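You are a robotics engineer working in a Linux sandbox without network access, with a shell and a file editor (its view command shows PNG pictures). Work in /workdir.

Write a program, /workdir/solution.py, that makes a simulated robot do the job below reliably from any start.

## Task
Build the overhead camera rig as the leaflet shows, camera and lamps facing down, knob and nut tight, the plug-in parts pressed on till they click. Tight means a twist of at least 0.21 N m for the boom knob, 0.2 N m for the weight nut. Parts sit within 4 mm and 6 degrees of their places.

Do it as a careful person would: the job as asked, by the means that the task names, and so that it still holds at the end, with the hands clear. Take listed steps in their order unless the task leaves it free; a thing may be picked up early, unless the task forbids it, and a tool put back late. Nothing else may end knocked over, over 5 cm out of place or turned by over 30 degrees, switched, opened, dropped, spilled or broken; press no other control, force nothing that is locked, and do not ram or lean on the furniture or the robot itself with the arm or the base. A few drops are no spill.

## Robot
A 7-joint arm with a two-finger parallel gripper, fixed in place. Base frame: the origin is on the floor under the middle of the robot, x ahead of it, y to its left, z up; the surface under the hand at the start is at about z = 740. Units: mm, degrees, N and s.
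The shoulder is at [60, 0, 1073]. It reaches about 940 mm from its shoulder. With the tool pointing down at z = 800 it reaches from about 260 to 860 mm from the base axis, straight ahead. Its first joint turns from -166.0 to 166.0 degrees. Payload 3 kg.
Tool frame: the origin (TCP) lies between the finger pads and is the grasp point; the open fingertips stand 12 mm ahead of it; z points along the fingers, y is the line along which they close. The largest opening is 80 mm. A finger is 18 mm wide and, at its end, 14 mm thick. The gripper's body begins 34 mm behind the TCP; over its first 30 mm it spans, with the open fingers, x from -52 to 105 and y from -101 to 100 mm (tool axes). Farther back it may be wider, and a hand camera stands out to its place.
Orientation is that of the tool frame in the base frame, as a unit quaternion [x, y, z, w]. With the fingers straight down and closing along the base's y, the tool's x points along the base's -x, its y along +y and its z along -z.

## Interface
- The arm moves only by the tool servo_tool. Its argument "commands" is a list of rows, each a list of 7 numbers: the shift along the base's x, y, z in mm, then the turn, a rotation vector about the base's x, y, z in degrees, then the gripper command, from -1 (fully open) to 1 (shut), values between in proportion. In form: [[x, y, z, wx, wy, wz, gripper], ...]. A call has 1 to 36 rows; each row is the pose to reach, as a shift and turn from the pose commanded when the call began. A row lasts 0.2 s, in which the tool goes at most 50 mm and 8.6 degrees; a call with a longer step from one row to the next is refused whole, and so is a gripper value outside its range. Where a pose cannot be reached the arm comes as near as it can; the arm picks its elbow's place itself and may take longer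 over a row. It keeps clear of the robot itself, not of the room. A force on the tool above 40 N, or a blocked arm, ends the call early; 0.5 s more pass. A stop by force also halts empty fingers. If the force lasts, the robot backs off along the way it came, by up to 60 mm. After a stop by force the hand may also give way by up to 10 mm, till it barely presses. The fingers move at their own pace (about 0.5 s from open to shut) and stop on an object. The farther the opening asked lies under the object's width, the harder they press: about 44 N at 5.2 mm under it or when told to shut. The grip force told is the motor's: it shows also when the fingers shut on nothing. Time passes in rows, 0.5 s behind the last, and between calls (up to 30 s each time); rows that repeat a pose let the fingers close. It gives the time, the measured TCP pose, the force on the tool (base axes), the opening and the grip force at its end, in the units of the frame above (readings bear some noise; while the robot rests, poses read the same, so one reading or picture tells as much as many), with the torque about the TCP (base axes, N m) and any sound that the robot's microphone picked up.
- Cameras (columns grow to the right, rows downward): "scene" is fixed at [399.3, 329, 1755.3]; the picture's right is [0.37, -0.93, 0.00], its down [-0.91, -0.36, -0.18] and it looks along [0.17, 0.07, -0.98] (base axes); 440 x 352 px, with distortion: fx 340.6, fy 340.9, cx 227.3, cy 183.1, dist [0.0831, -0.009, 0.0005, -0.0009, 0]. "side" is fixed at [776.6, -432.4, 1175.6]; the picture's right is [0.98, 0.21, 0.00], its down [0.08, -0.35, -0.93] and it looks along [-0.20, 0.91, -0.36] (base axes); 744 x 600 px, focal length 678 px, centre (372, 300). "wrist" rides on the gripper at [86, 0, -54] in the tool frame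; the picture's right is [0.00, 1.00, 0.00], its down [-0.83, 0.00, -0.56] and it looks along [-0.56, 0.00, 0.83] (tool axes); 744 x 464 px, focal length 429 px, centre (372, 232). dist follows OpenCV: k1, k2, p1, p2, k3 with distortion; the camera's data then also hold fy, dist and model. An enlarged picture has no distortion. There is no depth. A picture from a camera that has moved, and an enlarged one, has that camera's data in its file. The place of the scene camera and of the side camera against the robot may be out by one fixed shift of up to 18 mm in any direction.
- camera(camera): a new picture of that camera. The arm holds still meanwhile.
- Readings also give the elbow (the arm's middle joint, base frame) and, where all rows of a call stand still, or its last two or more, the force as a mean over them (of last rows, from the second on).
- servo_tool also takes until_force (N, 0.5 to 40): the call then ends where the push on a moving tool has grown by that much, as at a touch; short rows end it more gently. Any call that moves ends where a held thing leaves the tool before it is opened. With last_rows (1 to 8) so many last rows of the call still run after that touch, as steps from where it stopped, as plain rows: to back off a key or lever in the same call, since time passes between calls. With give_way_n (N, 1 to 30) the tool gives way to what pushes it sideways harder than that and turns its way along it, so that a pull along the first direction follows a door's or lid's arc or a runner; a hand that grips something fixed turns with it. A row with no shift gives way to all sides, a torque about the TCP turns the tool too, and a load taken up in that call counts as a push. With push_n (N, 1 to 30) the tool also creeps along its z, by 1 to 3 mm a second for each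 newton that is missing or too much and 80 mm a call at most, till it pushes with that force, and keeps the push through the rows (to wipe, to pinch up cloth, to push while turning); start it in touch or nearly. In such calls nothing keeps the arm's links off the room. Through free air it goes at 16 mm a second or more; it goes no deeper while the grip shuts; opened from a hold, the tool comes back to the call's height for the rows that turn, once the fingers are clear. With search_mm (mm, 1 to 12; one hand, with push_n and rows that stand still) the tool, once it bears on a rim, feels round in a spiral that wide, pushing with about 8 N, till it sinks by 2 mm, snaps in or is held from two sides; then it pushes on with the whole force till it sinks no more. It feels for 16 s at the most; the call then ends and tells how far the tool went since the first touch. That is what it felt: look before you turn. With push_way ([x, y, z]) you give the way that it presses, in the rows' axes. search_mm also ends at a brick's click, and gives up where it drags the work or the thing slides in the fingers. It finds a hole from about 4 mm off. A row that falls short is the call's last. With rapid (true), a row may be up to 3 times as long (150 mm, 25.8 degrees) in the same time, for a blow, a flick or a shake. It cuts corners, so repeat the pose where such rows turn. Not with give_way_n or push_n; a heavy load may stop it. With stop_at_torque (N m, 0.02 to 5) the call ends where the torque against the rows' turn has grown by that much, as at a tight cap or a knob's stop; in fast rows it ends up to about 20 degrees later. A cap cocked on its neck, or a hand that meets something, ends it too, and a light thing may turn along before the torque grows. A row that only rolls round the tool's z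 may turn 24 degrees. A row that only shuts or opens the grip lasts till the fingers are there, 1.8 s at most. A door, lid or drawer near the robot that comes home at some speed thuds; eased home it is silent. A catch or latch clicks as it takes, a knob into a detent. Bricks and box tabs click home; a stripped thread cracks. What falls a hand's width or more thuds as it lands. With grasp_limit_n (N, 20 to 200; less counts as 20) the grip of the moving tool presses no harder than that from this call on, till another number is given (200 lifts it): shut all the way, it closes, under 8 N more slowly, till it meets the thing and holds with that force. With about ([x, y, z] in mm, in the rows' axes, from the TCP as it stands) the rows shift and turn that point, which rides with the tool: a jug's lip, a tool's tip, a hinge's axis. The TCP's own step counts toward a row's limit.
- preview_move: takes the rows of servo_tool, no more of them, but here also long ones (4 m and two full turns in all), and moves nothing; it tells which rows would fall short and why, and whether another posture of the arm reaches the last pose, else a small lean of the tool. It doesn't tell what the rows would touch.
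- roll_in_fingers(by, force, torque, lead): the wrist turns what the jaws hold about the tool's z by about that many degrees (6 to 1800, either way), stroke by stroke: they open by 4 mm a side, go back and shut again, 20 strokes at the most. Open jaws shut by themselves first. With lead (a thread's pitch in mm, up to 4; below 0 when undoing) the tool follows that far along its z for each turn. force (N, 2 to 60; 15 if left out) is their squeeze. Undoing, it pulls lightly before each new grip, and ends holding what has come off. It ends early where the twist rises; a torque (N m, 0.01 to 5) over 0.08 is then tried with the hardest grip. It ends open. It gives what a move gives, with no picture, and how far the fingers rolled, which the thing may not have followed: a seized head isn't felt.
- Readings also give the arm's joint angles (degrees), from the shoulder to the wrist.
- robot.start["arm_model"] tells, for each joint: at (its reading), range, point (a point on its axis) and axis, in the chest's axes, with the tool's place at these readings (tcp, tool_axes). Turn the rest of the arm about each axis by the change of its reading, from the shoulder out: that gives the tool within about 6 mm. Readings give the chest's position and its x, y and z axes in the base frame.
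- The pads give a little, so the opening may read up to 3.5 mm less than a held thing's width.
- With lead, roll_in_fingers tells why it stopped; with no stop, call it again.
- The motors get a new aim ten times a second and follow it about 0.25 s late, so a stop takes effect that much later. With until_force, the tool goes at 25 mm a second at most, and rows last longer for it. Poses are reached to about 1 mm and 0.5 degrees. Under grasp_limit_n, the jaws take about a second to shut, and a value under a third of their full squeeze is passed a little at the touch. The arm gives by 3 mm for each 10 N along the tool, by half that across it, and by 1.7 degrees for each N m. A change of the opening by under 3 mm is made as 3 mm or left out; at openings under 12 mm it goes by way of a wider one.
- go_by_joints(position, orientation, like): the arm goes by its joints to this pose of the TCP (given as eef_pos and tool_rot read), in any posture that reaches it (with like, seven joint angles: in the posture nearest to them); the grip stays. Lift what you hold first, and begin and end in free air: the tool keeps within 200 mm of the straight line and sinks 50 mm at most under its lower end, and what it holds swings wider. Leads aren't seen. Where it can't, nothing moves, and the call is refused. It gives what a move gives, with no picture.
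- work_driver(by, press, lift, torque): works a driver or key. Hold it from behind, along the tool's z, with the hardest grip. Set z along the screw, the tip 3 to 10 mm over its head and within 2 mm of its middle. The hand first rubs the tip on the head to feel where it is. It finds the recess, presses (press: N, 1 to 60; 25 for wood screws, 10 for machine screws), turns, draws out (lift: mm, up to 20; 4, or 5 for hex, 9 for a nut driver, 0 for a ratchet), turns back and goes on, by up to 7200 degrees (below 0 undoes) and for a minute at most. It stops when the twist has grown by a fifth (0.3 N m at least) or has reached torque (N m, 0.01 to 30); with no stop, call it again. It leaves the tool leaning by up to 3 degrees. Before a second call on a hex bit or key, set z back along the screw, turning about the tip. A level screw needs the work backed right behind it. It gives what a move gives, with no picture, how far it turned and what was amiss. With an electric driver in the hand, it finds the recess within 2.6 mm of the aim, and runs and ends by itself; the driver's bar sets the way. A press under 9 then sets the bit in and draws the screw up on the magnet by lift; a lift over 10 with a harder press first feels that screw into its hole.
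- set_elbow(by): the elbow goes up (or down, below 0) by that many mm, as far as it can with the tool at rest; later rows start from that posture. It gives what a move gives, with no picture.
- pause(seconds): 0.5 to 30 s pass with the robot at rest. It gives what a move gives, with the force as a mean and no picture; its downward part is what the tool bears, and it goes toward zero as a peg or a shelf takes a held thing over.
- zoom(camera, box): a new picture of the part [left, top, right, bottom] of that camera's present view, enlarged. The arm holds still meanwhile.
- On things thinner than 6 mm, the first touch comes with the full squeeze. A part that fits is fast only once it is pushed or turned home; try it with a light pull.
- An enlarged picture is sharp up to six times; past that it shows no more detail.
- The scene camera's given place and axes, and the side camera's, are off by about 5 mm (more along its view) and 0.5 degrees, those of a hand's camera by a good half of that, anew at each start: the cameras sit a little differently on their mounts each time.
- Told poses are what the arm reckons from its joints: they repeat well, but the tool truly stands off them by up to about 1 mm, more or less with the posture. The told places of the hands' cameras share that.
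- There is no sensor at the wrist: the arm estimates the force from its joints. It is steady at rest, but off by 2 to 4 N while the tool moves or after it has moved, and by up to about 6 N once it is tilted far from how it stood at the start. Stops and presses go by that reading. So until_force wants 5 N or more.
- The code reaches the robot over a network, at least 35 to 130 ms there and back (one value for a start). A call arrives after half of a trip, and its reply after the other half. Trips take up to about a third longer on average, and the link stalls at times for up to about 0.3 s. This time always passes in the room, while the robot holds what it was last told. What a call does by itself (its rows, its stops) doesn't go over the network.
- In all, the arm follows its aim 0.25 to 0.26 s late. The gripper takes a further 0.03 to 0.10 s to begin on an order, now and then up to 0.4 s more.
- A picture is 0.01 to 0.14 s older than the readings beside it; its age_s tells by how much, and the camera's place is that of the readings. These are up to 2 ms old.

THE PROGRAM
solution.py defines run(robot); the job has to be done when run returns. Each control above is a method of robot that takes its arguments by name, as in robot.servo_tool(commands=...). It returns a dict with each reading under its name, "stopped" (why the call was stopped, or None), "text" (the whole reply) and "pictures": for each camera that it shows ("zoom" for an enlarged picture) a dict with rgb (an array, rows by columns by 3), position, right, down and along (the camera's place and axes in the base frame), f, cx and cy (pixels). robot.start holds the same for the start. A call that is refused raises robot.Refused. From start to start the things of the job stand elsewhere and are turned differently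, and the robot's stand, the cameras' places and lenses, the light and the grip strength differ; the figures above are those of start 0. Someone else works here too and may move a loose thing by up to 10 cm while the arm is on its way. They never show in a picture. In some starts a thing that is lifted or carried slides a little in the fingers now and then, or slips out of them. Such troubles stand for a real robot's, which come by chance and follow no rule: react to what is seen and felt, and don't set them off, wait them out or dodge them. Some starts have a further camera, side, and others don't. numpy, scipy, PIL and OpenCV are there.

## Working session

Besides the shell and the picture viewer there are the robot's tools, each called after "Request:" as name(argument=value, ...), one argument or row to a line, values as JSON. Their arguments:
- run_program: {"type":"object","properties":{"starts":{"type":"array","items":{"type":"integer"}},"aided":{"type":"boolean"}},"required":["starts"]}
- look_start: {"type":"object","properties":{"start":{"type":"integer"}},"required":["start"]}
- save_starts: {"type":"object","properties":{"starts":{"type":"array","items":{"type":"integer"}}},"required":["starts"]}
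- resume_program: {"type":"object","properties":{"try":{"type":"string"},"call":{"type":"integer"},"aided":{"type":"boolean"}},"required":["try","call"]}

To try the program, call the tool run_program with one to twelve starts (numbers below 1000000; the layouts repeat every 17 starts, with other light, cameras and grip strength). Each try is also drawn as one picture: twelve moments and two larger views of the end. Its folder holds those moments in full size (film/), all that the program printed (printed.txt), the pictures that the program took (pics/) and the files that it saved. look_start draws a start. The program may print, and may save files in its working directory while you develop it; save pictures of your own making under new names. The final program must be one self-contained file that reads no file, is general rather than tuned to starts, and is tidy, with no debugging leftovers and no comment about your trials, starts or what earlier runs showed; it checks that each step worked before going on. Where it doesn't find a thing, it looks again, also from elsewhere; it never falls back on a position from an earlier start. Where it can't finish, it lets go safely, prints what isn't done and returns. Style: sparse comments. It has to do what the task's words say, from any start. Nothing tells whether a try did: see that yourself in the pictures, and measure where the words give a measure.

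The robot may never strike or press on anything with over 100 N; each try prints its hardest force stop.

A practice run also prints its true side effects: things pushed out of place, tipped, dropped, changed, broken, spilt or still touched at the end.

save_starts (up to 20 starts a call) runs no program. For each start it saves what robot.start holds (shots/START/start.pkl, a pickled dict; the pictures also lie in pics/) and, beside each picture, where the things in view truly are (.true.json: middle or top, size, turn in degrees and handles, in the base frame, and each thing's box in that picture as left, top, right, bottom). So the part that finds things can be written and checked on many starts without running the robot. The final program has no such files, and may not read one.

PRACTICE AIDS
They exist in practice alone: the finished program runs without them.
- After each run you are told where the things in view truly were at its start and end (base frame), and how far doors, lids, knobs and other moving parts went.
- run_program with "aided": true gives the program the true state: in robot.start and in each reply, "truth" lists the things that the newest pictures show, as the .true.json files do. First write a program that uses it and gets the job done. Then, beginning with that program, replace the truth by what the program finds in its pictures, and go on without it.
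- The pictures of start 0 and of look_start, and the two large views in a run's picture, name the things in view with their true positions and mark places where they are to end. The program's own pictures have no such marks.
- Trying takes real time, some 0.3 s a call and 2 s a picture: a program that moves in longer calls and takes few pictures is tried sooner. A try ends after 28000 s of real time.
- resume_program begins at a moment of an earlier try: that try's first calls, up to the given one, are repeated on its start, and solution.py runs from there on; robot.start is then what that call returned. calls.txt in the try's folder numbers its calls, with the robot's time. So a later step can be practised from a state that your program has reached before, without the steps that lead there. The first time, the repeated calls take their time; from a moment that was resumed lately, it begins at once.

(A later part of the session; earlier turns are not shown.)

```bash
cd /workdir/dev; cat d_kin.py e_room.py f_arm.py g_find.py
```

```text
UPPER, FORE, PALM = np.array([[82.5, 0, 316], [-82.5, 0, 384], [-88, 0, 207]])
FORE_BALLS = np.array([[0, 75, 0, 58], [0, 85, -80, 45], [0, 45, -160, 55], [0, 0, -240, 65], [0, 0, -350, 90]])
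PALM_BALLS = np.array([[0, -25, 0, 60], [-45, -10, 0, 60], [-88, 0, 0, 58], [-88, 0, 60, 50]])
DOWN = np.diag([-1.0, 1.0, -1.0])


class Chain:
    """The arm's kinematics."""

    def __init__(self, start):
        model = start["arm_model"]
        self.shoulder = np.add(start["chest position"], model["point"][0])
        self.low, self.high = np.array(model["range"], float).T

    def forward(self, q):
        """The tool's pose, and balls (x, y, z, radius) that fill the forearm and the wrist."""
        r = [turn(axis, a) for axis, a in zip((Z, Y, Z, Y, Z, Y, Z), q)]
        upper = r[0] @ r[1] @ r[2]
        fore = upper @ r[3] @ r[4]
        palm = fore @ r[5]
        wrist = self.shoulder + upper @ (UPPER + r[3] @ FORE)
        balls = np.vstack([FORE_BALLS[:, :3] @ fore.T, PALM_BALLS[:, :3] @ palm.T]) + wrist
        return pose(wrist + palm @ PALM, palm @ r[6]), np.c_[balls, np.r_[FORE_BALLS[:, 3], PALM_BALLS[:, 3]]]

    def solutions(self, T):
        q7 = np.radians(np.arange(self.low[6] + 1, self.high[6], 2.5))
        palm = T[:3, :3] @ spins(Z, -q7)
        wrist = T[:3, 3] - self.shoulder - palm @ PALM
        a, b = np.linalg.norm(UPPER), np.linalg.norm(FORE)
        bend = (np.sum(wrist ** 2, axis=1) - a * a - b * b) / (2 * a * b)
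        ok = np.abs(bend) < 1
        q7, palm, wrist = q7[ok], palm[ok], wrist[ok]
        q4 = np.arccos(bend[ok]) + np.arccos(UPPER @ FORE / (a * b))
        s4, s6 = spins(Y, -q4) @ UPPER + FORE, np.einsum("nij,ni->nj", palm, wrist)
        rise = s4[:, 2] / np.hypot(s6[:, 0], s6[:, 2])
        out = []
        for sign in (-1, 1):
            q6 = sign * np.arccos(rise.clip(-1, 1)) - np.arctan2(s6[:, 0], s6[:, 2])
            s5 = np.einsum("nij,nj->ni", spins(Y, q6), s6)
            q5 = np.arctan2(s4[:, 1], s4[:, 0]) - np.arctan2(s5[:, 1], s5[:, 0])
            upper = palm @ spins(Y, -q6) @ spins(Z, -q5) @ spins(Y, -q4)
            for s in (-1, 1):
                q1 = np.arctan2(s * upper[:, 1, 2], s * upper[:, 0, 2])
                q3 = np.arctan2(s * upper[:, 2, 1], -s * upper[:, 2, 0])
                q = np.c_[q1, s * np.arccos(upper[:, 2, 2].clip(-1, 1)), q3, q4, q5, q6, q7]
                out.append(q[np.abs(rise) < 1])
        q = (np.degrees(np.vstack(out)) - self.low) % 360 + self.low
        return q[np.all(q < self.high, axis=1)]

    def strain(self, q):
        """How awkward postures are; above 10 they are too near a limit."""
        room = np.minimum(q - self.low, self.high - q)
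        room[..., 3] = np.minimum(room[..., 3], q[..., 3] - 27)
        return np.sum((1 - room / 35).clip(0) ** 3, axis=-1) * 25 + (q[..., 2] / 45) ** 2 + (q[..., 4] / 70) ** 2

    def posture(self, T, near=None, within=15):
        """The easiest joint angles for a pose, or those nearest to given ones, and their strain."""
        q = self.solutions(T)
        if not len(q):
            return None, np.inf
        strain = self.strain(q)
        best = np.argmin(strain if near is None else strain + np.sum((q - near) ** 2, axis=1) / within ** 2)
        return q[best], strain[best]

    def postures(self, T):
        """Workable postures for a pose, with the elbow in different places, the easiest first."""
        q = self.solutions(T)
        strain = self.strain(q) if len(q) else np.zeros(0)
        while len(q) and strain.min() < 11:
            best = q[strain.argmin()]
            yield best, strain.min()
            strain[np.abs(q[:, 6] - best[6]) < 14] = np.inf


BODY = [
    [(-22, 22), (-102, 102), (-60, -34)], [(-31, 31), (-102, 102), (-100, -60)],
    [(-52, -30), (-17, 17), (-93, -51)], [(70, 105), (-14, 14), (-77, -38)], [(30, 75), (-6, 6), (-100, -62)],
    [(-45, 45), (-100, 100), (-135, -100)], [(-45, 45), (-45, 45), (-160, -135)]]


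class Hull:
    """Boxes (spans along x, y, z) that move together, each with the distance it has to keep."""

    def __init__(self, boxes, margins):
        self.lo, self.hi = np.array(boxes, float).transpose(2, 0, 1)
        self.margins = np.broadcast_to(margins, len(boxes))
        self.corners = np.array([corner for box in boxes for corner in itertools.product(*box)], float)

    def spare(self, P, extra=0):
        """The least room beyond the margins, up to 30 mm, from points in the hull's own frame."""
        near = np.all((P > self.lo.min(axis=0) - 40) & (P < self.hi.max(axis=0) + 40), axis=1)
        out = np.maximum(self.lo - P[near, None], P[near, None] - self.hi).clip(0)
        room = np.sqrt(np.einsum("nmi,nmi->nm", out, out)) - self.margins
        return (room - np.broadcast_to(extra, len(P))[near, None]).min(initial=30)

    def above(self, plane):
        """The least room beyond the margins from planes in the hull's own frame."""
        return (plane[..., :3] @ self.corners.T + plane[..., 3:] - np.repeat(self.margins, 8)).min(axis=-1)


def finger_boxes(opening, grow=0):
    return [[(-9.5 - grow, 9.5 + grow), sorted((s * opening / 2, s * (opening / 2 + thick + grow))), z]
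            for s in (-1, 1) for thick, z in ((14, (-9, 12 + grow)), (26, (-34, -9)))]


@functools.cache
def hand(opening):
    return Hull(finger_boxes(opening) + BODY, [1.4] * 4 + [4, 4, 5, 6, 6, 8, 8])


@functools.cache
def fingers(opening):
    return Shape(*(Block(*box) for box in finger_boxes(opening, 1.2)), step=30)


@functools.cache
def hull_of(shape):
    return Hull([list(zip(s.lo, s.hi)) for s in shape.solids], 2.0)


class Room:
    """What the arm has to keep clear of: points with an extra margin each, and planes."""

    def __init__(self, things, fixtures, planes):
        clouds = [np.c_[apply(T, shape.cloud), np.zeros(len(shape.cloud))] for shape, T in things]
        points = np.vstack([*clouds, *fixtures, [0, 0, 0, 0]])
        self.points, self.extra, self.planes = points[:, :3].copy(), points[:, 3], np.array(planes)
        self.tree = cKDTree(self.points)

    def spare(self, hull, T):
        return min(hull.spare(apply(inv(T), self.points), self.extra), hull.above(self.planes @ T).min())

    def spare_round(self, balls):
        far = np.minimum(self.tree.query(balls[:, :3], distance_upper_bound=140)[0],
                         (balls[:, :3] @ self.planes[:, :3].T + self.planes[:, 3]).min(axis=1))
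        return (far - balls[:, 3]).min() - 10

    def spare_for(self, tool, balls, opening, load=None):
        """The room left round the arm, the hand and what it holds."""
        room = min(self.spare_round(balls), self.spare(hand(round(opening)), tool))
        return min(room, self.spare(hull_of(load.kind.shape), tool @ inv(load.hold))) if load else room


class Trouble(Exception):
    """A step did not go as planned."""


@dataclasses.dataclass
class Load:
    """A held part; hold is the tool's pose in the part's frame."""

    kind: Kind
    hold: np.ndarray
    width: float


def camera_of(picture):
    axes = np.c_[picture["right"], picture["down"], picture["along"]]
    return pose(picture["position"], Rotation.from_matrix(axes).as_matrix())


class Arm:
    """The robot's controls, in absolute poses."""

    def __init__(self, robot):
        self.robot, self.chain, self.load, self.sounds = robot, Chain(robot.start), None, ""
        self.note(robot.start)
        self.grip = float(np.clip(1 - self.opening / 40, -1, 1))
        self.mount = self.told_mount = inv(self.tool) @ camera_of(robot.start["pictures"]["wrist"])

    def note(self, reply):
        self.tool = pose(reply["eef_pos"], Rotation.from_quat(reply["tool_rot"]).as_matrix())
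        self.q, self.opening = np.array(reply["joint angles"]), reply["opening"]
        self.force, self.stopped = np.array(reply.get("mean force", reply["contact_force"])), reply.get("stopped")
        self.sounds += str(reply.get("heard", ""))

    def call(self, control, **arguments):
        try:
            self.note(getattr(self.robot, control)(**arguments))
        except self.robot.Refused as refusal:
            raise Trouble(f"{control} was refused: {refusal}") from None
        if self.load and self.opening < self.load.width - 9:
            name, self.load = self.load.kind.name, None
            raise Trouble(f"the {name} slipped out of the fingers")

    def shift(self, by=(0, 0, 0), rows=3, **options):
        self.call("servo_tool", commands=[[*map(float, by), 0, 0, 0, self.grip]] * rows, **options)

    def follow(self, poses, **options):
        """Go through the poses, one a row; only a call with options may be stopped."""
        while poses:
            turned = np.array([gap(self.tool, T)[1] for T in poses[:34]] + [180])
            count = max(1, np.argmax(turned > 150))
            now, poses = poses[:count], poses[count:]
            rows = [[*(T[:3, 3] - self.tool[:3, 3]), *rotvec(T @ inv(self.tool)), self.grip] for T in now]
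            self.call("servo_tool", commands=np.array(rows + rows[-1:] * 2).tolist(), **options)
            if self.stopped and options:
                return
            if self.stopped:
                raise Trouble(f"the arm was stopped: {self.stopped}")

    def line(self, T, step=20.0, **options):
        far, angle = gap(self.tool, T)
        n = int(max(far / step, angle / min(6, step))) + 1
        self.follow([between(self.tool, T, (k + 1) / n) for k in range(n)], **options)

    def reach(self, T, step=20.0):
        """A straight move that ends right on the pose."""
        for _ in range(3):
            self.line(T, step)
            far, angle = gap(self.tool, T)
            if far < 0.25 and angle < 0.3:
                return
        if far > 1.5 or angle > 1.5:
            raise Trouble("the arm does not reach its aim")

    def swing(self, q):
        """Go to a posture along a straight line in the joints, starting and ending gently."""
        for n in itertools.count(2):
            shares = np.arange(n + 1) / n
            shares = 0.4 * shares + 0.3 * (1 - np.cos(np.pi * shares))
            poses = [self.chain.forward(self.q + s * (q - self.q))[0] for s in shares]
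            if np.all(np.array([gap(*pair) for pair in zip(poses, poses[1:])]) < (42, 7.5)):
                return self.follow(poses[1:])

    def repose(self, q):
        """Bring the elbow to a posture, the tool staying where it is."""
        quaternion = Rotation.from_matrix(self.tool[:3, :3]).as_quat()
        self.call("go_by_joints", position=self.tool[:3, 3].tolist(), orientation=quaternion.tolist(), like=q.tolist())

    def open(self, opening):
        self.load, self.grip = None, float(np.clip(1 - opening / 40, -1, 1))
        if abs(self.opening - opening) > 1 or self.grip == 1:
            self.shift()

    def look(self, box=None):
        reply = self.robot.zoom(camera="wrist", box=box) if box else self.robot.camera(camera="wrist")
        picture = reply["pictures"]["zoom" if box else "wrist"]
        tool = camera_of(picture) @ inv(self.told_mount)
        return View(picture, tool, self.mount, [(fingers(round(self.opening)), tool)])


def match(kind, T, layers):
    """How well the paints agree with a part at a pose."""
    shape = kind.shape
    P, N = apply(T, shape.skin[:, :3]), shape.skin[:, 3:] @ T[:3, :3].T
    telling = shape.paints.astype(bool) & (N[:, 2] > np.where(shape.paints == "steel", 0.6, -0.5))
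    P, N, paint = P[telling], N[telling], [PAINTS.index(p) for p in shape.paints[telling]]
    hits, seen = 0, 0.03 * len(P)
    for view, free in layers:
        u, v = np.round(view.project(P)[0]).astype(int).clip(0, np.array(free.shape[::-1]) - 1).T
        weight = np.sum(N * unit(view.eye - P), axis=1).clip(0) * free[v, u]
        hits, seen = hits + weight @ view.paints[paint, v, u], seen + weight.sum()
    return hits / seen


def uncovered(views, items):
    """Each view with the pixels that are not hidden by or given to these things."""
    layers = []
    for view in views:
        free = 1 - view.cover([*view.blinds, *items]).astype(np.float32)
        free[[0, -1]] = free[:, [0, -1]] = 0
        layers.append((view, free))
    return layers


def seeds(kind, rest, layers, centre, count):
    """Spots (x, y, yaw in radians) where the part's paint shows in a patch of its outline."""
    shape, cell, size = kind.shape, 3.0, 400
    shown = shape.skin[:, 3:] @ rest[2, :3] > (0.6 if kind.paint == "steel" else -0.5)
    P = apply(rest, shape.skin[shown & (shape.paints == kind.paint), :3])
    corner = np.r_[centre[:2] - cell * size / 2, P[:, 2].mean()]
    plane = corner, cell * X, cell * Y, (size, size)
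    hits = sum(v.flatten(v.paints[PAINTS.index(kind.paint)] * free, *plane) for v, free in layers)
    share = hits / (0.2 + sum(v.flatten(free, *plane) for v, free in layers))
    half, scores = int(shape.radius / cell) + 8, []
    oblong = kind.symmetry == 1 or abs(rest[2, 2]) < 0.7
    yaws = np.radians(np.arange(0, 360, 3 if kind.symmetry == 1 else 15) if oblong else [0])
    for yaw in yaws:
        patch = np.zeros((2 * half + 1,) * 2, np.float32)
        i, j = np.round((P @ spins(Z, yaw).T)[:, :2] / cell).astype(int).T + half
        patch[j, i] = 1
        patch = cv2.morphologyEx(patch, cv2.MORPH_CLOSE, np.ones((3, 3)))
        ring = cv2.dilate(patch, np.ones((11, 11))) - cv2.dilate(patch, np.ones((3, 3)))
        scores.append(cv2.filter2D(share, -1, patch / patch.sum() - 0.8 * ring / ring.sum()))
    peak, best = np.max(scores, axis=0), np.argmax(scores, axis=0)
    j, i = np.nonzero((peak >= cv2.dilate(peak, np.ones((11, 11)))) & (peak > 0.08))
    return np.c_[corner[:2] + cell * np.c_[i, j], yaws[best[j, i]]][np.argsort(-peak[j, i])[:count]]


def placed(rest, spot):
    return pose((spot[0], spot[1], 0), spins(Z, spot[2])) @ rest


def polish(kind, T, views, others, sigmas, swings=(0,)):
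    """The best fit of a resting part, tried from several turns about the upright."""
    tries = []
    for swing in swings:
        start = nudged(T, np.array([0, 0, 0, 0, 0, swing]), apply(T, kind.shape.middle))
        D, score = fit([(kind.shape, start)], views, (5, 5, 0.2, 0.05, 0.05, 8), others, sigmas)
        tries.append((score, D @ start))
    return max(tries, key=lambda t: t[0])


def swings(kind, T):
    if kind.symmetry == 1:
        return (0,)
    if abs(T[2, 2]) < 0.7:
        return (0, 180, 12, -12, 192, 168) if kind.shape.size[2] > 45 else range(0, 360, 20)
    return range(0, 360 // kind.symmetry, 15) if kind.symmetry else (0,)


def on_ground(kind, T, layers, ground):
    """The share of a paint in a ring round a part."""
    middle = apply(T, kind.shape.middle)
    reach = np.linalg.norm((apply(T, kind.shape.corners) - middle)[:, :2], axis=1).max() + 9
    P = middle * (1, 1, 0) + reach * Rod.spokes(spread(1, 0.025)) + Z * apply(T, kind.shape.corners)[:, 2].min()
    hits, seen = 0, 1
    for view, free in layers:
        u, v = np.round(view.project(P)[0]).astype(int).clip(0, np.array(free.shape[::-1]) - 1).T
        weight = free[v, u] * (1 - view.cover([(kind.shape, T)]))[v, u]
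        hits, seen = hits + weight @ view.paints[PAINTS.index(ground), v, u], seen + weight.sum()
    return hits / seen


def sight(kind, rests, views, others, centre, count=4, ground="wood"):
    """Possible poses of a part in the views, each after a mark for how well edges and paints agree."""
    layers, found = uncovered(views, others), []
    for rest in rests:
        for spot in seeds(kind, rest, layers, centre, count):
            T = placed(rest, spot)
            if match(kind, T, layers) > 0.25 and on_ground(kind, T, layers, ground) > 0.3:
                edge, T = polish(kind, T, views, others, (4, 2, 1), swings(kind, T))
                found.append((edge * np.sqrt(match(kind, T, layers)), T))
    return found


def evidence(kind, T, views, others):
    """How many more of a part's edge points are borne out by the views than not."""
    offset, clear = sightings([(kind.shape, T)], views, 2, others)[2:]
    return np.sum((clear * np.exp(-0.5 * (offset / 0.6) ** 2)).max(axis=1, initial=0) - 0.35)


def nearest_alike(kind, T, like):
    """Among the poses that look the same as T, the one turned least from another."""
    return min((T @ S for S in kind.alike(2)), key=lambda U: -np.sum(U[:3, :3] * like[:3, :3]))
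```

```bash
cd /workdir/dev; cat h_map.py i_plan.py
```

```text
def landmarks(views):
    """Points in the room that are recognised in two of the views."""
    sift, seen, points = cv2.SIFT_create(contrastThreshold=0.02), [], [np.zeros((0, 3))]
    for view in views:
        keys, looks = sift.detectAndCompute(view.rgb[..., 1].copy(), 1 - view.cover(view.blinds, 4))
        if len(keys) > 2:
            rays = np.c_[(np.array([key.pt for key in keys]) - view.centre) / view.f, np.ones(len(keys))]
            seen.append((view.eye, unit(rays @ view.camera[:3, :3].T), looks))
    for (eye, rays, looks), (eye2, rays2, looks2) in itertools.combinations(seen, 2):
        pairs = cv2.BFMatcher().knnMatch(looks, looks2, 2)
        pairs = np.array([(m.queryIdx, m.trainIdx) for m, n in pairs if m.distance < 0.8 * n.distance], int)
        a, b = rays[pairs.reshape(-1, 2)[:, 0]], rays2[pairs.reshape(-1, 2)[:, 1]]
        n = np.cross(a, b)
        wide = np.linalg.norm(n, axis=1) + 1e-9
        far = np.sum(np.cross(eye2 - eye, b) * n, axis=1) / wide ** 2
        good = (np.abs(n @ (eye2 - eye)) < 3 * wide) & (wide > 0.12) & (far > 150) & (far < 900)
        points.append((eye + far[:, None] * a)[good])
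    return np.vstack(points)


def find_leaflet(views, table):
    """The pose of the leaflet's foot (x along it, y to its back), its width and its slant."""
    P, rng, best = landmarks(views), np.random.default_rng(0), []
    P = P[(P[:, 2] > table + 15) & (P[:, 2] < table + 330)]
    for a, b, c in P[rng.integers(len(P), size=(600, 3))] if len(P) > 30 else ():
        normal = unit(np.cross(b - a, c - a))
        on = P[np.abs((P - a) @ normal) < 5]
        if 0.1 < abs(normal[2]) < 0.5 and len(on) > len(best):
            best = on
    if len(best) < 30:
        return None
    middle = np.median(best, axis=0)
    best = best[np.linalg.norm(best - middle, axis=1) < 280]
    normal = np.linalg.svd(best - best.mean(axis=0), full_matrices=False)[2][2]
    back = unit(-normal * np.sign(normal[2]) * (1, 1, 0))
    along, slant = np.cross(back, Z), np.arcsin(abs(normal[2]))
    up = np.cos(slant) * Z + np.sin(slant) * back
    foot = best.mean(axis=0) - up * (best[:, 2].mean() - table) / up[2]
    strip = foot - 400 * along + 8 * up, 2 * along, 4 * up, (400, 6)
    layers = uncovered(views, [])
    wood = sum(view.flatten(view.paints[-1] * free, *strip) for view, free in layers).sum(axis=0)
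    wood /= 1 + sum(view.flatten(free, *strip) for view, free in layers).sum(axis=0)
    spots = (best - foot) @ along
    ends = []
    for side, end in zip((-1, 1), np.percentile(spots, (1, 99))):
        beyond = np.arange(end, end + 90 * side, 2 * side).clip(-398, 398)
        ends.append(beyond[np.argmax(np.r_[wood[(beyond[:-1] / 2 + 200).astype(int)] > 0.5, True])])
    return pose(foot + np.mean(ends) * along, np.c_[along, back, Z]), ends[1] - ends[0], np.degrees(slant)


class Bench:
    """The table top, what is bare of it, and the fixed things on it."""

    CELL, SIZE = 5.0, 320

    def __init__(self, height, centre):
        self.height, self.centre, self.boards, self.walls, self.bulk = height, centre, [], [], []
        self.corner = np.r_[centre[:2] - self.CELL * self.SIZE / 2, 0]
        self.bare = self.clutter = np.zeros((self.SIZE,) * 2, bool)

    def add_leaflet(self, foot, width, slant):
        board = Shape(Block(width, (0, 6), (0, 305)), step=8), foot @ pose(R=turn(X, -slant))
        stand = Shape(Block(width, (10, 95), (0, 20)), step=8), foot
        back = foot[:3, 1]
        self.boards, self.walls = [board, stand], [[*-back, back @ foot[:3, 3] + 125]]
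        self.bulk = [np.c_[apply(T, shape.cloud), np.full(len(shape.cloud), 6)] for shape, T in self.boards]

    def chart(self, views, things):
        """Mark where the views show bare wood, and where something else that is not one of the things."""
        plane = self.corner + self.height * Z, self.CELL * X, self.CELL * Y, (self.SIZE,) * 2
        layers = uncovered(views, [*things, *self.boards])
        seen = np.array([view.flatten(cv2.erode(free, np.ones((5, 5))), *plane) > 0.99 for view, free in layers])
        wood = np.array([view.flatten(view.paints[-1], *plane) > 0.3 for view in views]) & seen
        self.bare = wood.sum(axis=0) > 0.6 * seen.sum(axis=0)
        clutter = (seen.any(axis=0) & ~wood.any(axis=0)).astype(np.uint8)
        self.clutter = cv2.morphologyEx(clutter, cv2.MORPH_OPEN, np.ones((4, 4))) > 0
        for thing in things:
            self.claim(*thing)

    def cells(self, mask):
        return self.corner + self.CELL * np.argwhere(mask)[:, ::-1] @ np.eye(2, 3) + self.height * Z

    def claim(self, shape, T):
        """The table round a known part is no clutter."""
        tree = cKDTree(apply(T, shape.cloud)[:, :2])
        far = tree.query(self.cells(np.ones_like(self.bare))[:, :2], distance_upper_bound=40)[0]
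        self.clutter = self.clutter & (far.reshape(self.bare.shape) > 30)
        self.bare = self.bare | (far.reshape(self.bare.shape) < 12)

    def room(self, things, planes=()):
        rim = self.clutter & (cv2.erode(self.clutter.astype(np.uint8), np.ones((3, 3))) == 0)
        rim[::3, ::3] = self.clutter[::3, ::3]
        P = self.cells(rim)
        clutter = [np.c_[P + height * Z, np.zeros(len(P))] for height in (12, 32)]
        return Room(things, self.bulk + clutter, [[0, 0, 1, -self.height], *self.walls, *planes])

    def spots(self):
        """A grid of places on the bare table, and a function that tells how far the table is bare round a place."""
        bare = cv2.morphologyEx(self.bare.astype(np.uint8), cv2.MORPH_CLOSE, np.ones((4, 4))) & ~self.clutter
        far = cv2.distanceTransform(bare.astype(np.uint8), cv2.DIST_L2, 5) * self.CELL
        lattice = np.zeros_like(self.bare)
        lattice[::4, ::4] = True

        def inland(P):
            i, j = np.moveaxis(np.round((P - self.corner) / self.CELL).astype(int).clip(0, self.SIZE - 1), -1, 0)[:2]
            return far[j, i]

        return self.cells(lattice & (far > 30)), inland


def calibrated(mount, base, views, table, doubt):
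    """The camera's pose on the hand that brings the sightings of the base together."""
    rows, misses = [np.diag(1 / np.array([2, 2, 2, 0.25, 0.25, 0.25, 20, 20, doubt]))], [np.zeros(9)]
    misses[0][8] = (table - base[2, 3]) / doubt
    middle = apply(base, 20 * Z)
    for view in views:
        D, score = fit([(BASE.shape, base)], [view], (5, 5, 5, 0.01, 0.01, 2), sigmas=(4, 2, 1, 0.6))
        if score > 0.4 and view.sees(apply(base, BASE.shape.corners)).mean() > 0.9:
            R, ray = view.tool[:3, :3], middle - view.eye
            weight = (np.eye(3) - 0.6 * np.outer(unit(ray), unit(ray))) * 600 / np.linalg.norm(ray)
            rows.append(weight @ np.c_[-R, np.radians(np.cross(ray, R.T).T), np.eye(3)])
            misses.append(weight @ (apply(D, middle) - middle))
    x = np.linalg.lstsq(np.vstack(rows), np.concatenate(misses), rcond=None)[0]
    log("calibration", len(rows), x, (np.vstack(rows) @ x - np.concatenate(misses))[9:].std())  # DEV
    return nudged(mount, x[:6], mount[:3, 3])


def grid(spans, step, most):
    lines = [np.linspace(lo, hi, min(most, int((hi - lo) / step) // 2 * 2 + 1)) for lo, hi in spans]
    return np.array(list(itertools.product(*lines)))


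@functools.cache
def holds(kind):
    """The tool's poses in a part's frame that grip it, with their widths, costs and a number for each bearing."""
    found = []
    for rank, (axis, width, *spans) in enumerate(kind.grips):
        plane, y = np.delete(np.eye(3), axis, axis=0), np.eye(3)[axis]
        origin = y * kind.shape.middle
        face = grid(spans, 1, 31) @ plane + origin
        tcps = grid([(lo - 10.5, hi + 10.5) for lo, hi in spans], 1.4, 25) @ plane + origin
        for angle, flip in itertools.product(np.radians(np.arange(0, 360, 15)), (1, -1)):
            z = np.array([np.cos(angle), np.sin(angle)]) @ plane
            R = np.c_[np.cross(flip * y, z), flip * y, z]
            u, w = ((face @ way) - (tcps @ way)[:, None] for way in (R[:, 0], z))
            touch = (np.abs(u) < 8.5) & (w > -8.5) & (w < 11.5)
            share = touch / (touch.sum(axis=1, keepdims=True) + 1e-9)
            mean_u, mean_w = (share * u).sum(axis=1), (share * w).sum(axis=1)
            length = np.sqrt(12 * np.abs((share * (u ** 2 + w ** 2)).sum(axis=1) - mean_u ** 2 - mean_w ** 2))
            own = kind.shape.cloud[::3] @ R - (tcps @ R)[:, None]
            fouls = np.any((own[..., 2] < -31) & (np.abs(own[..., 0]) < 25), axis=1)
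            cost = 30 / (length + 0.1) + np.abs(mean_u) / 3 + np.abs(mean_w) / 8 + 1.5 * (rank > 0)
            cost += np.linalg.norm(tcps[:, :2], axis=1) / 12
            bearing = len(found) and found[-1][3] + 1
            found += [(pose(tcps[i], R), width, cost[i], bearing) for i in np.flatnonzero((length > 6) & ~fouls)]
    return [np.array(column) for column in zip(*found)]


def lean_cost(degrees):
    return degrees / 25 + (degrees / 45) ** 3


@dataclasses.dataclass
class Stance:
    """How the hand stands at a part: back leads the open hand away, lift the loaded one."""

    T: np.ndarray
    load: Load
    opening: float
    back: np.ndarray
    lift: float
    q: np.ndarray
    cost: float

    @property
    def tool(self):
        return self.T @ self.load.hold


class Stand:
    """The poses that a part may have at one end of a move, among other things; a seat has a lead."""

    def __init__(self, chain, bench, kind, poses, others, lead=None):
        self.chain, self.bench, self.kind, self.lead = chain, bench, kind, lead
        self.poses = np.array([T @ S for T in poses for S in kind.alike()])
        self.room = bench.room(others)

    def rough_costs(self):
        """For each pose and hold the cost of the hand's lean; infinite where the hand is too low."""
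        H, widths = holds(self.kind)[:2]
        floors, index = np.unique(self.poses[:, 2].round(3), axis=0, return_inverse=True)
        costs = []
        for floor in floors - (0, 0, 0, self.bench.height):
            planes = floor @ H
            leaning = lean(-planes[:, :3])
            ok = (leaning < 78) & (planes[:, 3] > 13)
            ok[ok] = hand(int(widths.max()) + 8).above(planes[ok]) > -0.05
            costs.append(np.where(ok, lean_cost(leaning), np.inf))
        costs = np.array(costs, np.float32)[index.ravel()]
        if self.lead:
            costs[:, Hull(finger_boxes(40), self.kind.skirt).above(H[:, 2]) < -0.05] = np.inf
            if self.kind.joint == "screw":
                costs[:, (H[:, 2, 2] > -0.99) | (np.linalg.norm(H[:, :2, 3], axis=1) > 0.1)] = np.inf
        return costs

    def stance(self, T, load):
        """The stance for one pose and hold, or None."""
        tool, lift = T @ load.hold, (self.lead or 12) + 8
        free = ((q, s) for q, s in self.chain.postures(tool) if self.room.spare_round(self.chain.forward(q)[1]) > 2)
        q, strain = next(free, (None, None))
        if q is None:
            return None
        own = apply(inv(load.hold), self.kind.shape.cloud)

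        def spare(shift, opening, loaded=False):
            moved = shifted(tool, shift)
            there, strain = self.chain.posture(moved, q, 5)
            if strain > 14 or np.abs(there - q).max() > 40:
                return -1
            room = self.room.spare_for(moved, self.chain.forward(there)[1], opening, load if loaded else None)
            return room if loaded else min(room, 5 + hand(opening).spare(own - shift @ tool[:3, :3]) * 10)

        for clear in (4,) if self.lead else (7, 4):
            opening = int(min(load.width + 2 * clear, 80))
            room = spare(0 * Z, opening)
            if room < -0.05 or spare(lift * Z, load.width, True) < 0:
                continue
            for back in (-tool[:3, 2], Z):
                if all(spare(far * back, opening) >= 0 for far in (60, 30, 12)):
                    cost = strain / 2 + lean_cost(lean(-tool[:3, 2])) + 2 * (1 - room / 6).clip(0)
                    return Stance(T, load, opening, 60 * back, lift, q, cost + (clear < 7 and not self.lead))
        return None

    def best(self, load):
        """The cheapest stance for a hold, or None."""
        tools, hull = self.poses @ load.hold, hand(int(min(load.width + 8, 80)))
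        easy = np.full(len(tools), np.inf)
        for i, tool in enumerate(tools):
            low = hull.above(tool[2] - (0, 0, 0, self.bench.height)) < -0.05
            if tool[2, 2] < -0.15 and not low and self.room.spare(hull, tool) > -0.05:
                easy[i] = self.chain.posture(tool)[1] / 2 + lean_cost(lean(-tool[:3, 2]))
        best = None
        for i in np.argsort(easy):
            if easy[i] >= (best.cost - 0.3 if best else np.inf):
                break
            stance = self.stance(self.poses[i], load)
            if stance and (not best or stance.cost < best.cost):
                best = stance
        return best


def transfer(*stands, patience=12):
    """The cheapest stances, one at each stand, that share a hold; None if there are none."""
    kind = stands[0].kind
    H, widths, costs, bearings = holds(kind)
    least = costs + sum(stand.rough_costs().min(axis=0) for stand in stands)
    tried, best, best_cost = {}, None, np.inf
    for i in np.argsort(least):
        if least[i] >= best_cost - 0.5 or (best and patience < 2):
            break
        alike = tried.setdefault(bearings[i], [])
        if len(alike) > 2 or any(np.linalg.norm(H[i, :3, 3] - p) < 4 for p in alike):
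            continue
        alike.append(H[i, :3, 3])
        patience -= bool(best)
        stances = []
        for stand in stands:
            stances.append(stand.best(Load(kind, H[i], widths[i])))
            if not stances[-1]:
                break
        else:
            cost = costs[i] + sum(stance.cost for stance in stances)
            if cost < best_cost:
                best, best_cost = stances, cost
    return best


def roomy_sites(bench, shoulder, things):
    """Poses for the rig's base, the best first: well on the table and out of the arm's way to the things."""
    P, inland = bench.spots()
    P = P[(inland(P) > 90) & (np.abs(np.linalg.norm((P - shoulder)[:, :2], axis=1) - 550) < 150)]
    cloud = np.vstack([apply(T, shape.corners) for shape, T in things])[:, :2]
    lanes = cKDTree(np.vstack([cloud + far * unit(shoulder[:2] - cloud) for far in range(0, 250, 40)]))
    P = P[cKDTree(cloud).query(P[:, :2])[0] > 100]
    yaws = np.radians(np.arange(0, 360, 15))
    outline = np.array([[0, 0, 0], [-90, 0, 0], [70, 0, 0], [145, 70, 0], [145, -70, 0]])
    F = P[:, None, None] + outline @ spins(Z, yaws).transpose(0, 2, 1)
    reach = np.abs(np.linalg.norm((F - shoulder)[..., :2], axis=-1) - 550).max(axis=2)
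    mark = lanes.query(F[..., :2])[0].clip(0, 150).mean(axis=2) + inland(F).min(axis=2).clip(0, 160)
    mark = mark - (reach - 140).clip(0) - 0.1 * np.linalg.norm(P[:, :2] - cloud.mean(axis=0), axis=1)[:, None]
    sites = []
    while len(sites) < 5 and mark.max(initial=-np.inf) > -np.inf:
        i, k = np.unravel_index(mark.argmax(), mark.shape)
        sites.append(pose(P[i], spins(Z, yaws[k])))
        mark[np.ix_(np.linalg.norm(P - P[i], axis=1) < 100, np.cos(yaws - yaws[k]) > 0)] = -np.inf
    return sites


def parking_spots(bench, shoulder, things, kind, near):
    """A few free places on the table that are easy to reach."""
    P, inland = bench.spots()
    cloud = np.vstack([apply(T, shape.cloud) for shape, T in things])
    room = cKDTree(cloud[:, :2]).query(P[:, :2])[0] - kind.shape.radius
    high = cKDTree(np.vstack([cloud[cloud[:, 2] > bench.height + 70, :2], shoulder[:2]])).query(P[:, :2])[0]
    reach = np.abs(np.linalg.norm((P - shoulder)[:, :2], axis=1) - 540)
    mark = room.clip(0, 90) + high.clip(0, 200) / 2 + inland(P).clip(0, 150) / 2 - (reach - 60).clip(0)
    mark -= 0.1 * np.linalg.norm(P - near, axis=1)
    mark[(room < 20) | (inland(P) < kind.shape.radius + 30)] = -np.inf
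    spots = []
    while len(spots) < 3 and mark.max(initial=-np.inf) > -np.inf:
        spots.append(P[mark.argmax()])
        mark[np.linalg.norm(P - spots[-1], axis=1) < 90] = -np.inf
    return spots


def find_way(chain, room, start, goal, opening, load):
    """Postures between which the arm can swing from one posture to another; None if no way is found."""
    ends = [chain.forward(q) for q in (start, goal)]
    given = [min(12, room.spare_for(*end, opening, load)) - 1 for end in ends]
    nodes = [start, goal]
    for q, (T, _) in zip((start, goal), ends):
        inward = unit((chain.shoulder - T[:3, 3]) * (1, 1, 0))
        high = max(chain.shoulder[2] + 90 - T[2, 3], 20)
        ways = [50 * Z, 120 * Z, high * Z, -70 * T[:3, 2], -160 * T[:3, 2], 70 * inward + 50 * Z, 120 * inward + high * Z]
        home = pose(chain.shoulder + 100 * Z - 430 * inward, np.c_[inward, np.cross(inward, Z), -Z])
        options = [chain.posture(shifted(T, way), q, 8) for way in ways] + [chain.posture(home)]
        nodes += [there for there, strain in options if strain < 14]
    spots = np.array([chain.forward(q)[0][:3, 3] for q in nodes])
    lengths = np.linalg.norm(spots - spots[:, None], axis=2) + np.abs(nodes - np.array(nodes)[:, None]).max(axis=2) + 90

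    @functools.cache
    def clear(a, b):
        n = int(lengths[a, b] - 90 + np.abs(nodes[a] - nodes[b]).max()) // 14 + 2
        for s in np.random.default_rng(0).permutation(n + 1) / n:
            T, balls = chain.forward(nodes[a] + s * (nodes[b] - nodes[a]))
            need = min(11, *(g + 0.15 * np.dot(gap(T, end[0]), (1, 1)) for g, end in zip(given, ends)))
            near_self = np.linalg.norm((T[:3, 3] - chain.shoulder)[:2]) < 270
            if near_self or T[2, 2] > -0.1 or room.spare_for(T, balls, opening, load) < need:
                return False
        return True

    while True:
        far, before = dijkstra(lengths, indices=1, return_predecessors=True)
        if far[0] == np.inf:
            return None
        way = [0]
        while way[-1] != 1:
            way.append(before[way[-1]])
        blocked = next(((a, b) for a, b in zip(way, way[1:]) if not clear(min(a, b), max(a, b))), None)
        if not blocked:
            return [nodes[i] for i in way[1:]]
        lengths[blocked] = lengths[blocked[::-1]] = np.inf


class Part:
    """A place in the rig, and the pose of the thing that is meant for it (None while unknown)."""

    def __init__(self, kind, parent=None, at=(0, 0, 0), lead=0):
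        self.kind, self.parent, self.at, self.lead = kind, parent, at, lead
        self.T, self.fast, self.misses = None, kind.joint == "loose", 0
        self.built = self.perched = self.tumbled = self.missing = False

    @property
    def item(self):
        return self.kind.shape, self.T

    @property
    def seat(self):
        return self.parent.T @ pose(self.at)


def parts_list():
    """The parts in the leaflet's order; the lead is how far each slides into its seat."""
    base = Part(BASE)
    thick = Part(THICK, base, (0, 0, 20), 21)
    thin = Part(THIN, thick, (0, 0, 85), 19)
    boom = Part(BOOM, thin, (0, 0, 79.8), 32)
    camera = Part(CAMERA, boom, (135, 0, -9), 23)
    microphone = Part(MICROPHONE, boom, (62, 0, 13.6), 11)
    return [
        base, thick, thin, boom, Part(KNOB, thin, (0, 0, 99.6), 13),
        *(Part(WEIGHT, boom, (-70, 0, 13.6 + 10 * k), 42 - 10 * k) for k in range(3)),
        Part(NUT, boom, (-70, 0, 43.6), 12), camera, Part(BATTERY, camera, (0, 0, 38), 5),
        *(Part(LAMP, boom, (135, side * 62, -2.2), 14) for side in (1, -1)),
        microphone, Part(WINDSHIELD, microphone, (0, 0, 30), 18)]


def assembled(parts, site):
    """The parts' poses in the finished rig."""
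    poses = {parts[0]: site}
    for part in parts[1:]:
        poses[part] = poses[part.parent] @ pose(part.at)
    return poses


def effort(chain, bench, parts, site, limit):
    """How much work it is to build at a site, up to a limit, and the parts that would be out of reach there."""
    now, blocked, total = {part: part.T for part in parts}, [], 0
    for part, seat in assembled(parts, site).items():
        T, now[part] = now[part], None
        if part.parent and total < limit:
            others = [(p.kind.shape, U) for p, U in now.items() if U is not None]
            source = [] if T is None else [Stand(chain, bench, part.kind, [T], others)]
            target = Stand(chain, bench, part.kind, [seat], others, part.lead)
            stances = transfer(*source, target, patience=1)
            if stances:
                total += sum(stance.cost for stance in stances) / 8
            elif not transfer(target, patience=1):
                total += 100
            else:
                total += 3
                blocked += [] if transfer(*source, patience=1) else [part]
        now[part] = seat
    return total, blocked
```

```bash
cd /workdir/dev; cat j_eyes.py
```

```text
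TABLE = 740.0
# Turn from the middle, distance and outward lean of the hand for looking over the table.
NEAR_ROW, FAR_ROW = [(-18, 400, -12), (18, 400, -12)], [(20, 520, 5), (0, 520, 5), (-20, 520, 5)]
FURTHER_ROWS = [[(-42, 500, 0), (-40, 380, -20), (0, 370, -28)], [(40, 380, -20), (42, 500, 0), (8, 620, -15)]]


class Scout:
    """Moves the arm about and keeps track of where things are."""

    def __init__(self, robot):
        self.arm, self.parts = Arm(robot), parts_list()
        self.chain, self.base, self.charted = self.arm.chain, self.parts[0], False
        scene = camera_of(robot.start["pictures"]["scene"])
        self.bench = Bench(TABLE, scene[:3, 3] + scene[:3, 2] * (TABLE - scene[2, 3]) / scene[2, 2])

    def things(self, *without):
        return [part.item for part in self.parts if part.T is not None and part not in without]

    def rig(self, *without):
        return [part.item for part in self.parts if part.built and part not in without]

    def bearing(self, point):
        return np.degrees(np.arctan2(*(point - self.chain.shoulder)[1::-1]))

    def room(self):
        headroom = [] if self.charted else [[0, 0, 1, -self.bench.height - 125]]
        return self.bench.room(self.things(), headroom)

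    def look(self):
        view = self.arm.look()
        if self.arm.load:
            view.blinds.append((self.arm.load.kind.shape, view.tool @ inv(self.arm.load.hold)))
        return view

    def travel(self, tool, like=None):
        """Go through free air to a pose."""
        arm = self.arm
        goal, strain = self.chain.posture(tool, like, 5)
        way = strain < 20 and find_way(self.chain, self.room(), arm.q, goal, arm.opening, arm.load)
        if not way:
            raise Trouble("there is no free way for the arm")
        for q in way:
            for share in np.arange(np.abs(q - arm.q)[:3].max() // 45 + 1, 0, -1):
                step = arm.q + (q - arm.q) / share
                arm.swing(step)
                if np.abs(arm.q - step).max() > 10:
                    arm.repose(step)
        arm.reach(tool)

    def overlook(self, stations, middle):
        views = []
        if not self.arm.load:
            self.arm.open(0)
        for swing, far, outward in stations:
            R = turn(Z, self.bearing(middle) + swing)
            height = 410 + (self.arm.load.kind.shape.radius if self.arm.load else 0)
            spot = np.r_[self.chain.shoulder[:2], self.bench.height + height] + far * R[:, 0]
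            self.travel(pose(spot, R @ turn(Y, -outward) @ DOWN))
            views.append(self.look())
        return views

    def aimed(self, point, far, swing, outward):
        """The tool's pose from which the camera looks straight at a point; None if the arm can't be there."""
        R = turn(Z, self.bearing(point) + swing) @ turn(Y, -outward) @ DOWN
        tool = pose(point - R @ apply(self.arm.mount, far * Z), R)
        q, strain = self.chain.posture(tool)
        fits = strain < 8 and self.room().spare_for(*self.chain.forward(q), self.arm.opening, self.arm.load) > 12
        return tool if fits else None

    def circle(self, point, angles):
        """Views of a point from several sides."""
        views = []
        for swing, outward in angles:
            options = (self.aimed(point, far, swing * k, outward) for k in (1, 0.6) for far in (230, 290, 360))
            tool = next((tool for tool in options if tool is not None), None)
            if tool is not None:
                self.travel(tool)
                views.append(self.look())
        return views

    def identify(self, kind, views, tumbled=False):
        """Give the parts of a kind whose places are unknown the best sightings in the views."""
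        wanted = [part for part in self.parts if part.kind is kind and part.T is None]
        others, rests, found = self.things() + self.bench.boards, kind.rests if tumbled else kind.rests[:1], []
        for k, rest in enumerate(rests if wanted else ()):
            rest = shifted(rest, self.bench.height * Z)
            seen = sight(kind, [rest], views, others, self.bench.centre, len(wanted) + 2)
            if tumbled and self.base.T is not None:
                raised = sight(kind, [shifted(rest, 20 * Z)], views, [i for i in others if i[0] is not BASE.shape],
                               self.bench.centre, 3, "black")
                seen += [(m, T) for m, T in raised if gap(T @ pose(kind.shape.middle), self.base.T)[0] < 75]
            found += [(mark - 0.03 * (k > 0), T) for mark, T in seen]
        log("identify", kind.name, sorted((round(m, 2) for m, T in found), reverse=True)[:5])  # DEV
        for mark, T in sorted(found, key=lambda f: -f[0]):
            inner = kind.shape.middle + 0.6 * (kind.shape.cloud - kind.shape.middle)
            taken = any(shape.depth(apply(inv(U) @ T, inner)).max() > 0 for shape, U in self.things())
            if wanted and mark > 0.38 and not taken:
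                wanted.pop(0).T = T
                self.bench.claim(kind.shape, T)

    def survey(self):
        """Find the leaflet and the parts, and learn how the camera sits on the hand."""
        arm, bench, views, leaflet = self.arm, self.bench, [], None
        arm.line(shifted(arm.tool, max(bench.height + 410 - arm.tool[2, 3], 0) * Z), 40)
        for stations in (NEAR_ROW + FAR_ROW, *FURTHER_ROWS):
            views += self.overlook(stations, bench.centre)
            if not bench.boards and (leaflet := find_leaflet(views[2:], bench.height)):
                bench.add_leaflet(*leaflet)
            self.identify(BASE, views)
            if leaflet and self.base.T is not None:
                break
        else:
            raise Trouble("the leaflet or the base is not to be seen")
        close = self.circle(apply(self.base.T, 20 * Z), [(-75, -10), (0, -30), (0, 8), (75, -10)])
        self.calibrate(views, close, 2.0)
        for kind in (BOOM, THICK, CAMERA, KNOB, BATTERY, WINDSHIELD, WEIGHT, LAMP, NUT, MICROPHONE, THIN):
            self.identify(kind, views)
        bench.chart(views, self.things())
        for part in self.parts:
            if part.T is None:
                self.search(part)
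        self.charted = True
        rise = self.touch_table() - bench.height
        bench.height += rise
        for part in self.parts:
            part.T = shifted(part.T, rise * Z)
        self.calibrate(views, close, 0.3)

    def calibrate(self, views, close, doubt):
        for _ in range(2):
            self.base.T = polish(BASE, self.base.T, close or views, [], (3, 1.5, 0.7), range(0, 90, 10))[1]
            self.arm.mount = calibrated(self.arm.mount, self.base.T, views + close, self.bench.height, doubt)
            for view in views + close:
                view.remount(self.arm.mount)

    def touch_table(self):
        """The table's height as the fingertips feel it."""
        arm = self.arm
        for spot in parking_spots(self.bench, self.chain.shoulder, self.things(), CAMERA, self.base.T[:3, 3]):
            tool = pose(spot + 12 * Z, turn(Z, self.bearing(spot)) @ DOWN)
            q = self.chain.posture(tool)[0]
            if q is not None and self.room().spare_for(shifted(tool, 8 * Z), self.chain.forward(q)[1], 0) > 5:
                self.travel(shifted(tool, 25 * Z))
                arm.line(shifted(tool, 7 * Z), 5)
                arm.line(shifted(tool, -8 * Z), 0.6, until_force=6)
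                height, touched = arm.tool[2, 3] - 12, arm.stopped
                log("table", height, arm.force, touched)  # DEV
                arm.line(shifted(tool, 40 * Z))
                if touched and abs(height - self.bench.height) < 5:
                    return height
        return self.bench.height

    def search(self, part, middle=None):
        """Look over the table, from more and more places, till the part is seen."""
        views = []
        for stations in (NEAR_ROW + FAR_ROW, *FURTHER_ROWS):
            views += self.overlook(stations, self.bench.centre if middle is None else middle)
            self.track(views, lost=True)
            self.refresh(views)
            for kind in dict.fromkeys(p.kind for p in self.parts if p.T is None):
                self.identify(kind, views, tumbled=True)
            if part.T is not None:
                return
        raise Trouble(f"the {part.kind.name} is not to be seen")

    def refresh(self, views, *without):
        """Forget the places of loose parts that should show in the views and don't."""
        for part in self.parts:
            if part.T is not None and not part.built and part not in without:
                others, kind = self.things(part), part.kind
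                shown = [v for v in views if v.sees(apply(part.T, kind.shape.corners), others).mean() > 0.85]
                if shown:
                    edge, T = polish(kind, part.T, shown, others, (2, 1))
                    paint = match(kind, T, uncovered(shown, others))
                    if edge * np.sqrt(paint) < 0.27:
                        log("gone", kind.name, edge, paint)  # DEV
                        part.T = None

    def track(self, views, lost=False):
        """Fit the rig as a whole to the views; gives the share of its edges that agree."""
        rig, score = self.rig(), 1.0
        if rig:
            tries = [np.eye(4)]
            if lost:
                tries += [nudged(np.eye(4), np.r_[0, 0, 0, 0, 0, a], self.base.T[:3, 3]) for a in (-16, -8, 8, 16)]
            sigmas = (6, 3, 1.5, 0.8) if lost else (2.5, 1.2, 0.6)
            fits = [(*fit([(s, D @ T) for s, T in rig], views, (3, 3, 0.5, 0.05, 0.05, 2), (), sigmas), D) for D in tries]
            D, score, start = max(fits, key=lambda f: f[1])
            log("track", round(score, 2), np.round(gap(D @ start @ self.base.T, self.base.T), 1))  # DEV
            if score > 0.3:
                for part in self.parts:
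                    if part.built:
                        part.T = D @ start @ part.T
        return score

    def examine(self, part, views):
        """Fit a loose part to close views; in doubt, try its other ways of resting too."""
        kind, others = part.kind, self.things(part)
        starts = [part.T]
        if part.tumbled:
            middle, floor = apply(part.T, kind.shape.middle), apply(part.T, kind.shape.corners)[:, 2].min()
            starts += [shifted(rest, (*middle[:2], floor)) for rest in kind.rests]
        fits = [polish(kind, T, views, others, (3, 1.5, 0.7, 0.4), swings(kind, T) if k else (0, -10, 10))
                for k, T in enumerate(starts)]
        proofs = [evidence(kind, T, views, others) * (1 if k else 1.1) for k, (_, T) in enumerate(fits)]
        edge, T = fits[np.argmax(proofs)]
        paint = match(kind, T, uncovered(views, others))
        log("examine", kind.name, round(edge, 2), round(paint, 2), np.round(proofs), np.round(gap(T, part.T), 1))  # DEV
        part.T = T if edge > 0.3 and paint > 0.3 else None
        if part.T is None:
            raise Trouble(f"the {kind.name} is not where it was")

    def gauge(self, views):
        """Measure how the held part sits in the fingers."""
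        load = self.arm.load
        views = [view.at(np.eye(4)) for view in views]
        for view in views:
            del view.blinds[1:]
        T, shape, about = inv(load.hold), load.kind.shape, (np.zeros(3), 250)
        D, firm = fit([(shape, T)], views, (0.8, 0.4, 0.3, 0.3, 0.8, 0.6), (), (1, 0.5, 0.3), within=about)
        best = firm + 0.06, D @ T
        down = -self.arm.tool[2, :3]
        for slide, swing in ((0, 0), (4, 0), (8, 0), (2, -9), (2, 9)):
            start = nudged(T, np.r_[slide * down * (1, 0, 1), 0, swing, 0], np.zeros(3))
            D, score = fit([(shape, start)], views, (3, 0.5, 3, 0.5, 6, 1), (), (2, 1, 0.5, 0.3), within=about)
            best = max(best, (score, D @ start), key=lambda b: b[0])
        log("gauge", round(firm, 2), round(best[0], 2), (best[1] @ load.hold)[:3, 3], rotvec(best[1] @ load.hold))  # DEV
        if best[0] > 0.3:
            load.hold = inv(best[1])
        return best[0] > 0.3

    def lookouts(self, view, tool, q, point, target):
        """Two poses near the given one, turned the same, from which a target's edges near a point show well."""
        side, room, options = unit(tool[:3, 1] * (1, 1, 0)), self.room(), []
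        for ahead, aside, up in itertools.product((-35, 0, 35), (-50, -25, 0, 25, 50), (8, 35)):
            T = shifted(tool, ahead * np.cross(side, Z) + aside * side + up * Z)
            there, strain = self.chain.posture(T, q, 5)
            if strain < 14 and room.spare_for(*self.chain.forward(there), self.arm.opening, self.arm.load) > 3:
                moved = view.at(T)
                P = moved.edges(*target.item, self.rig(target))[0]
                shown = np.exp(-np.sum((P - point) ** 2, axis=1) / 35 ** 2).sum()
                options.append((shown / np.linalg.norm(moved.eye - point), unit(moved.eye - point), T))
        if not options:
            return [tool]
        first = max(options, key=lambda o: o[0])
        second = max(options, key=lambda o: o[0] * min(np.linalg.norm(o[1] - first[1]), 0.45))
        return sorted((first[2], second[2]), key=lambda T: gap(T, self.arm.tool)[0])
```

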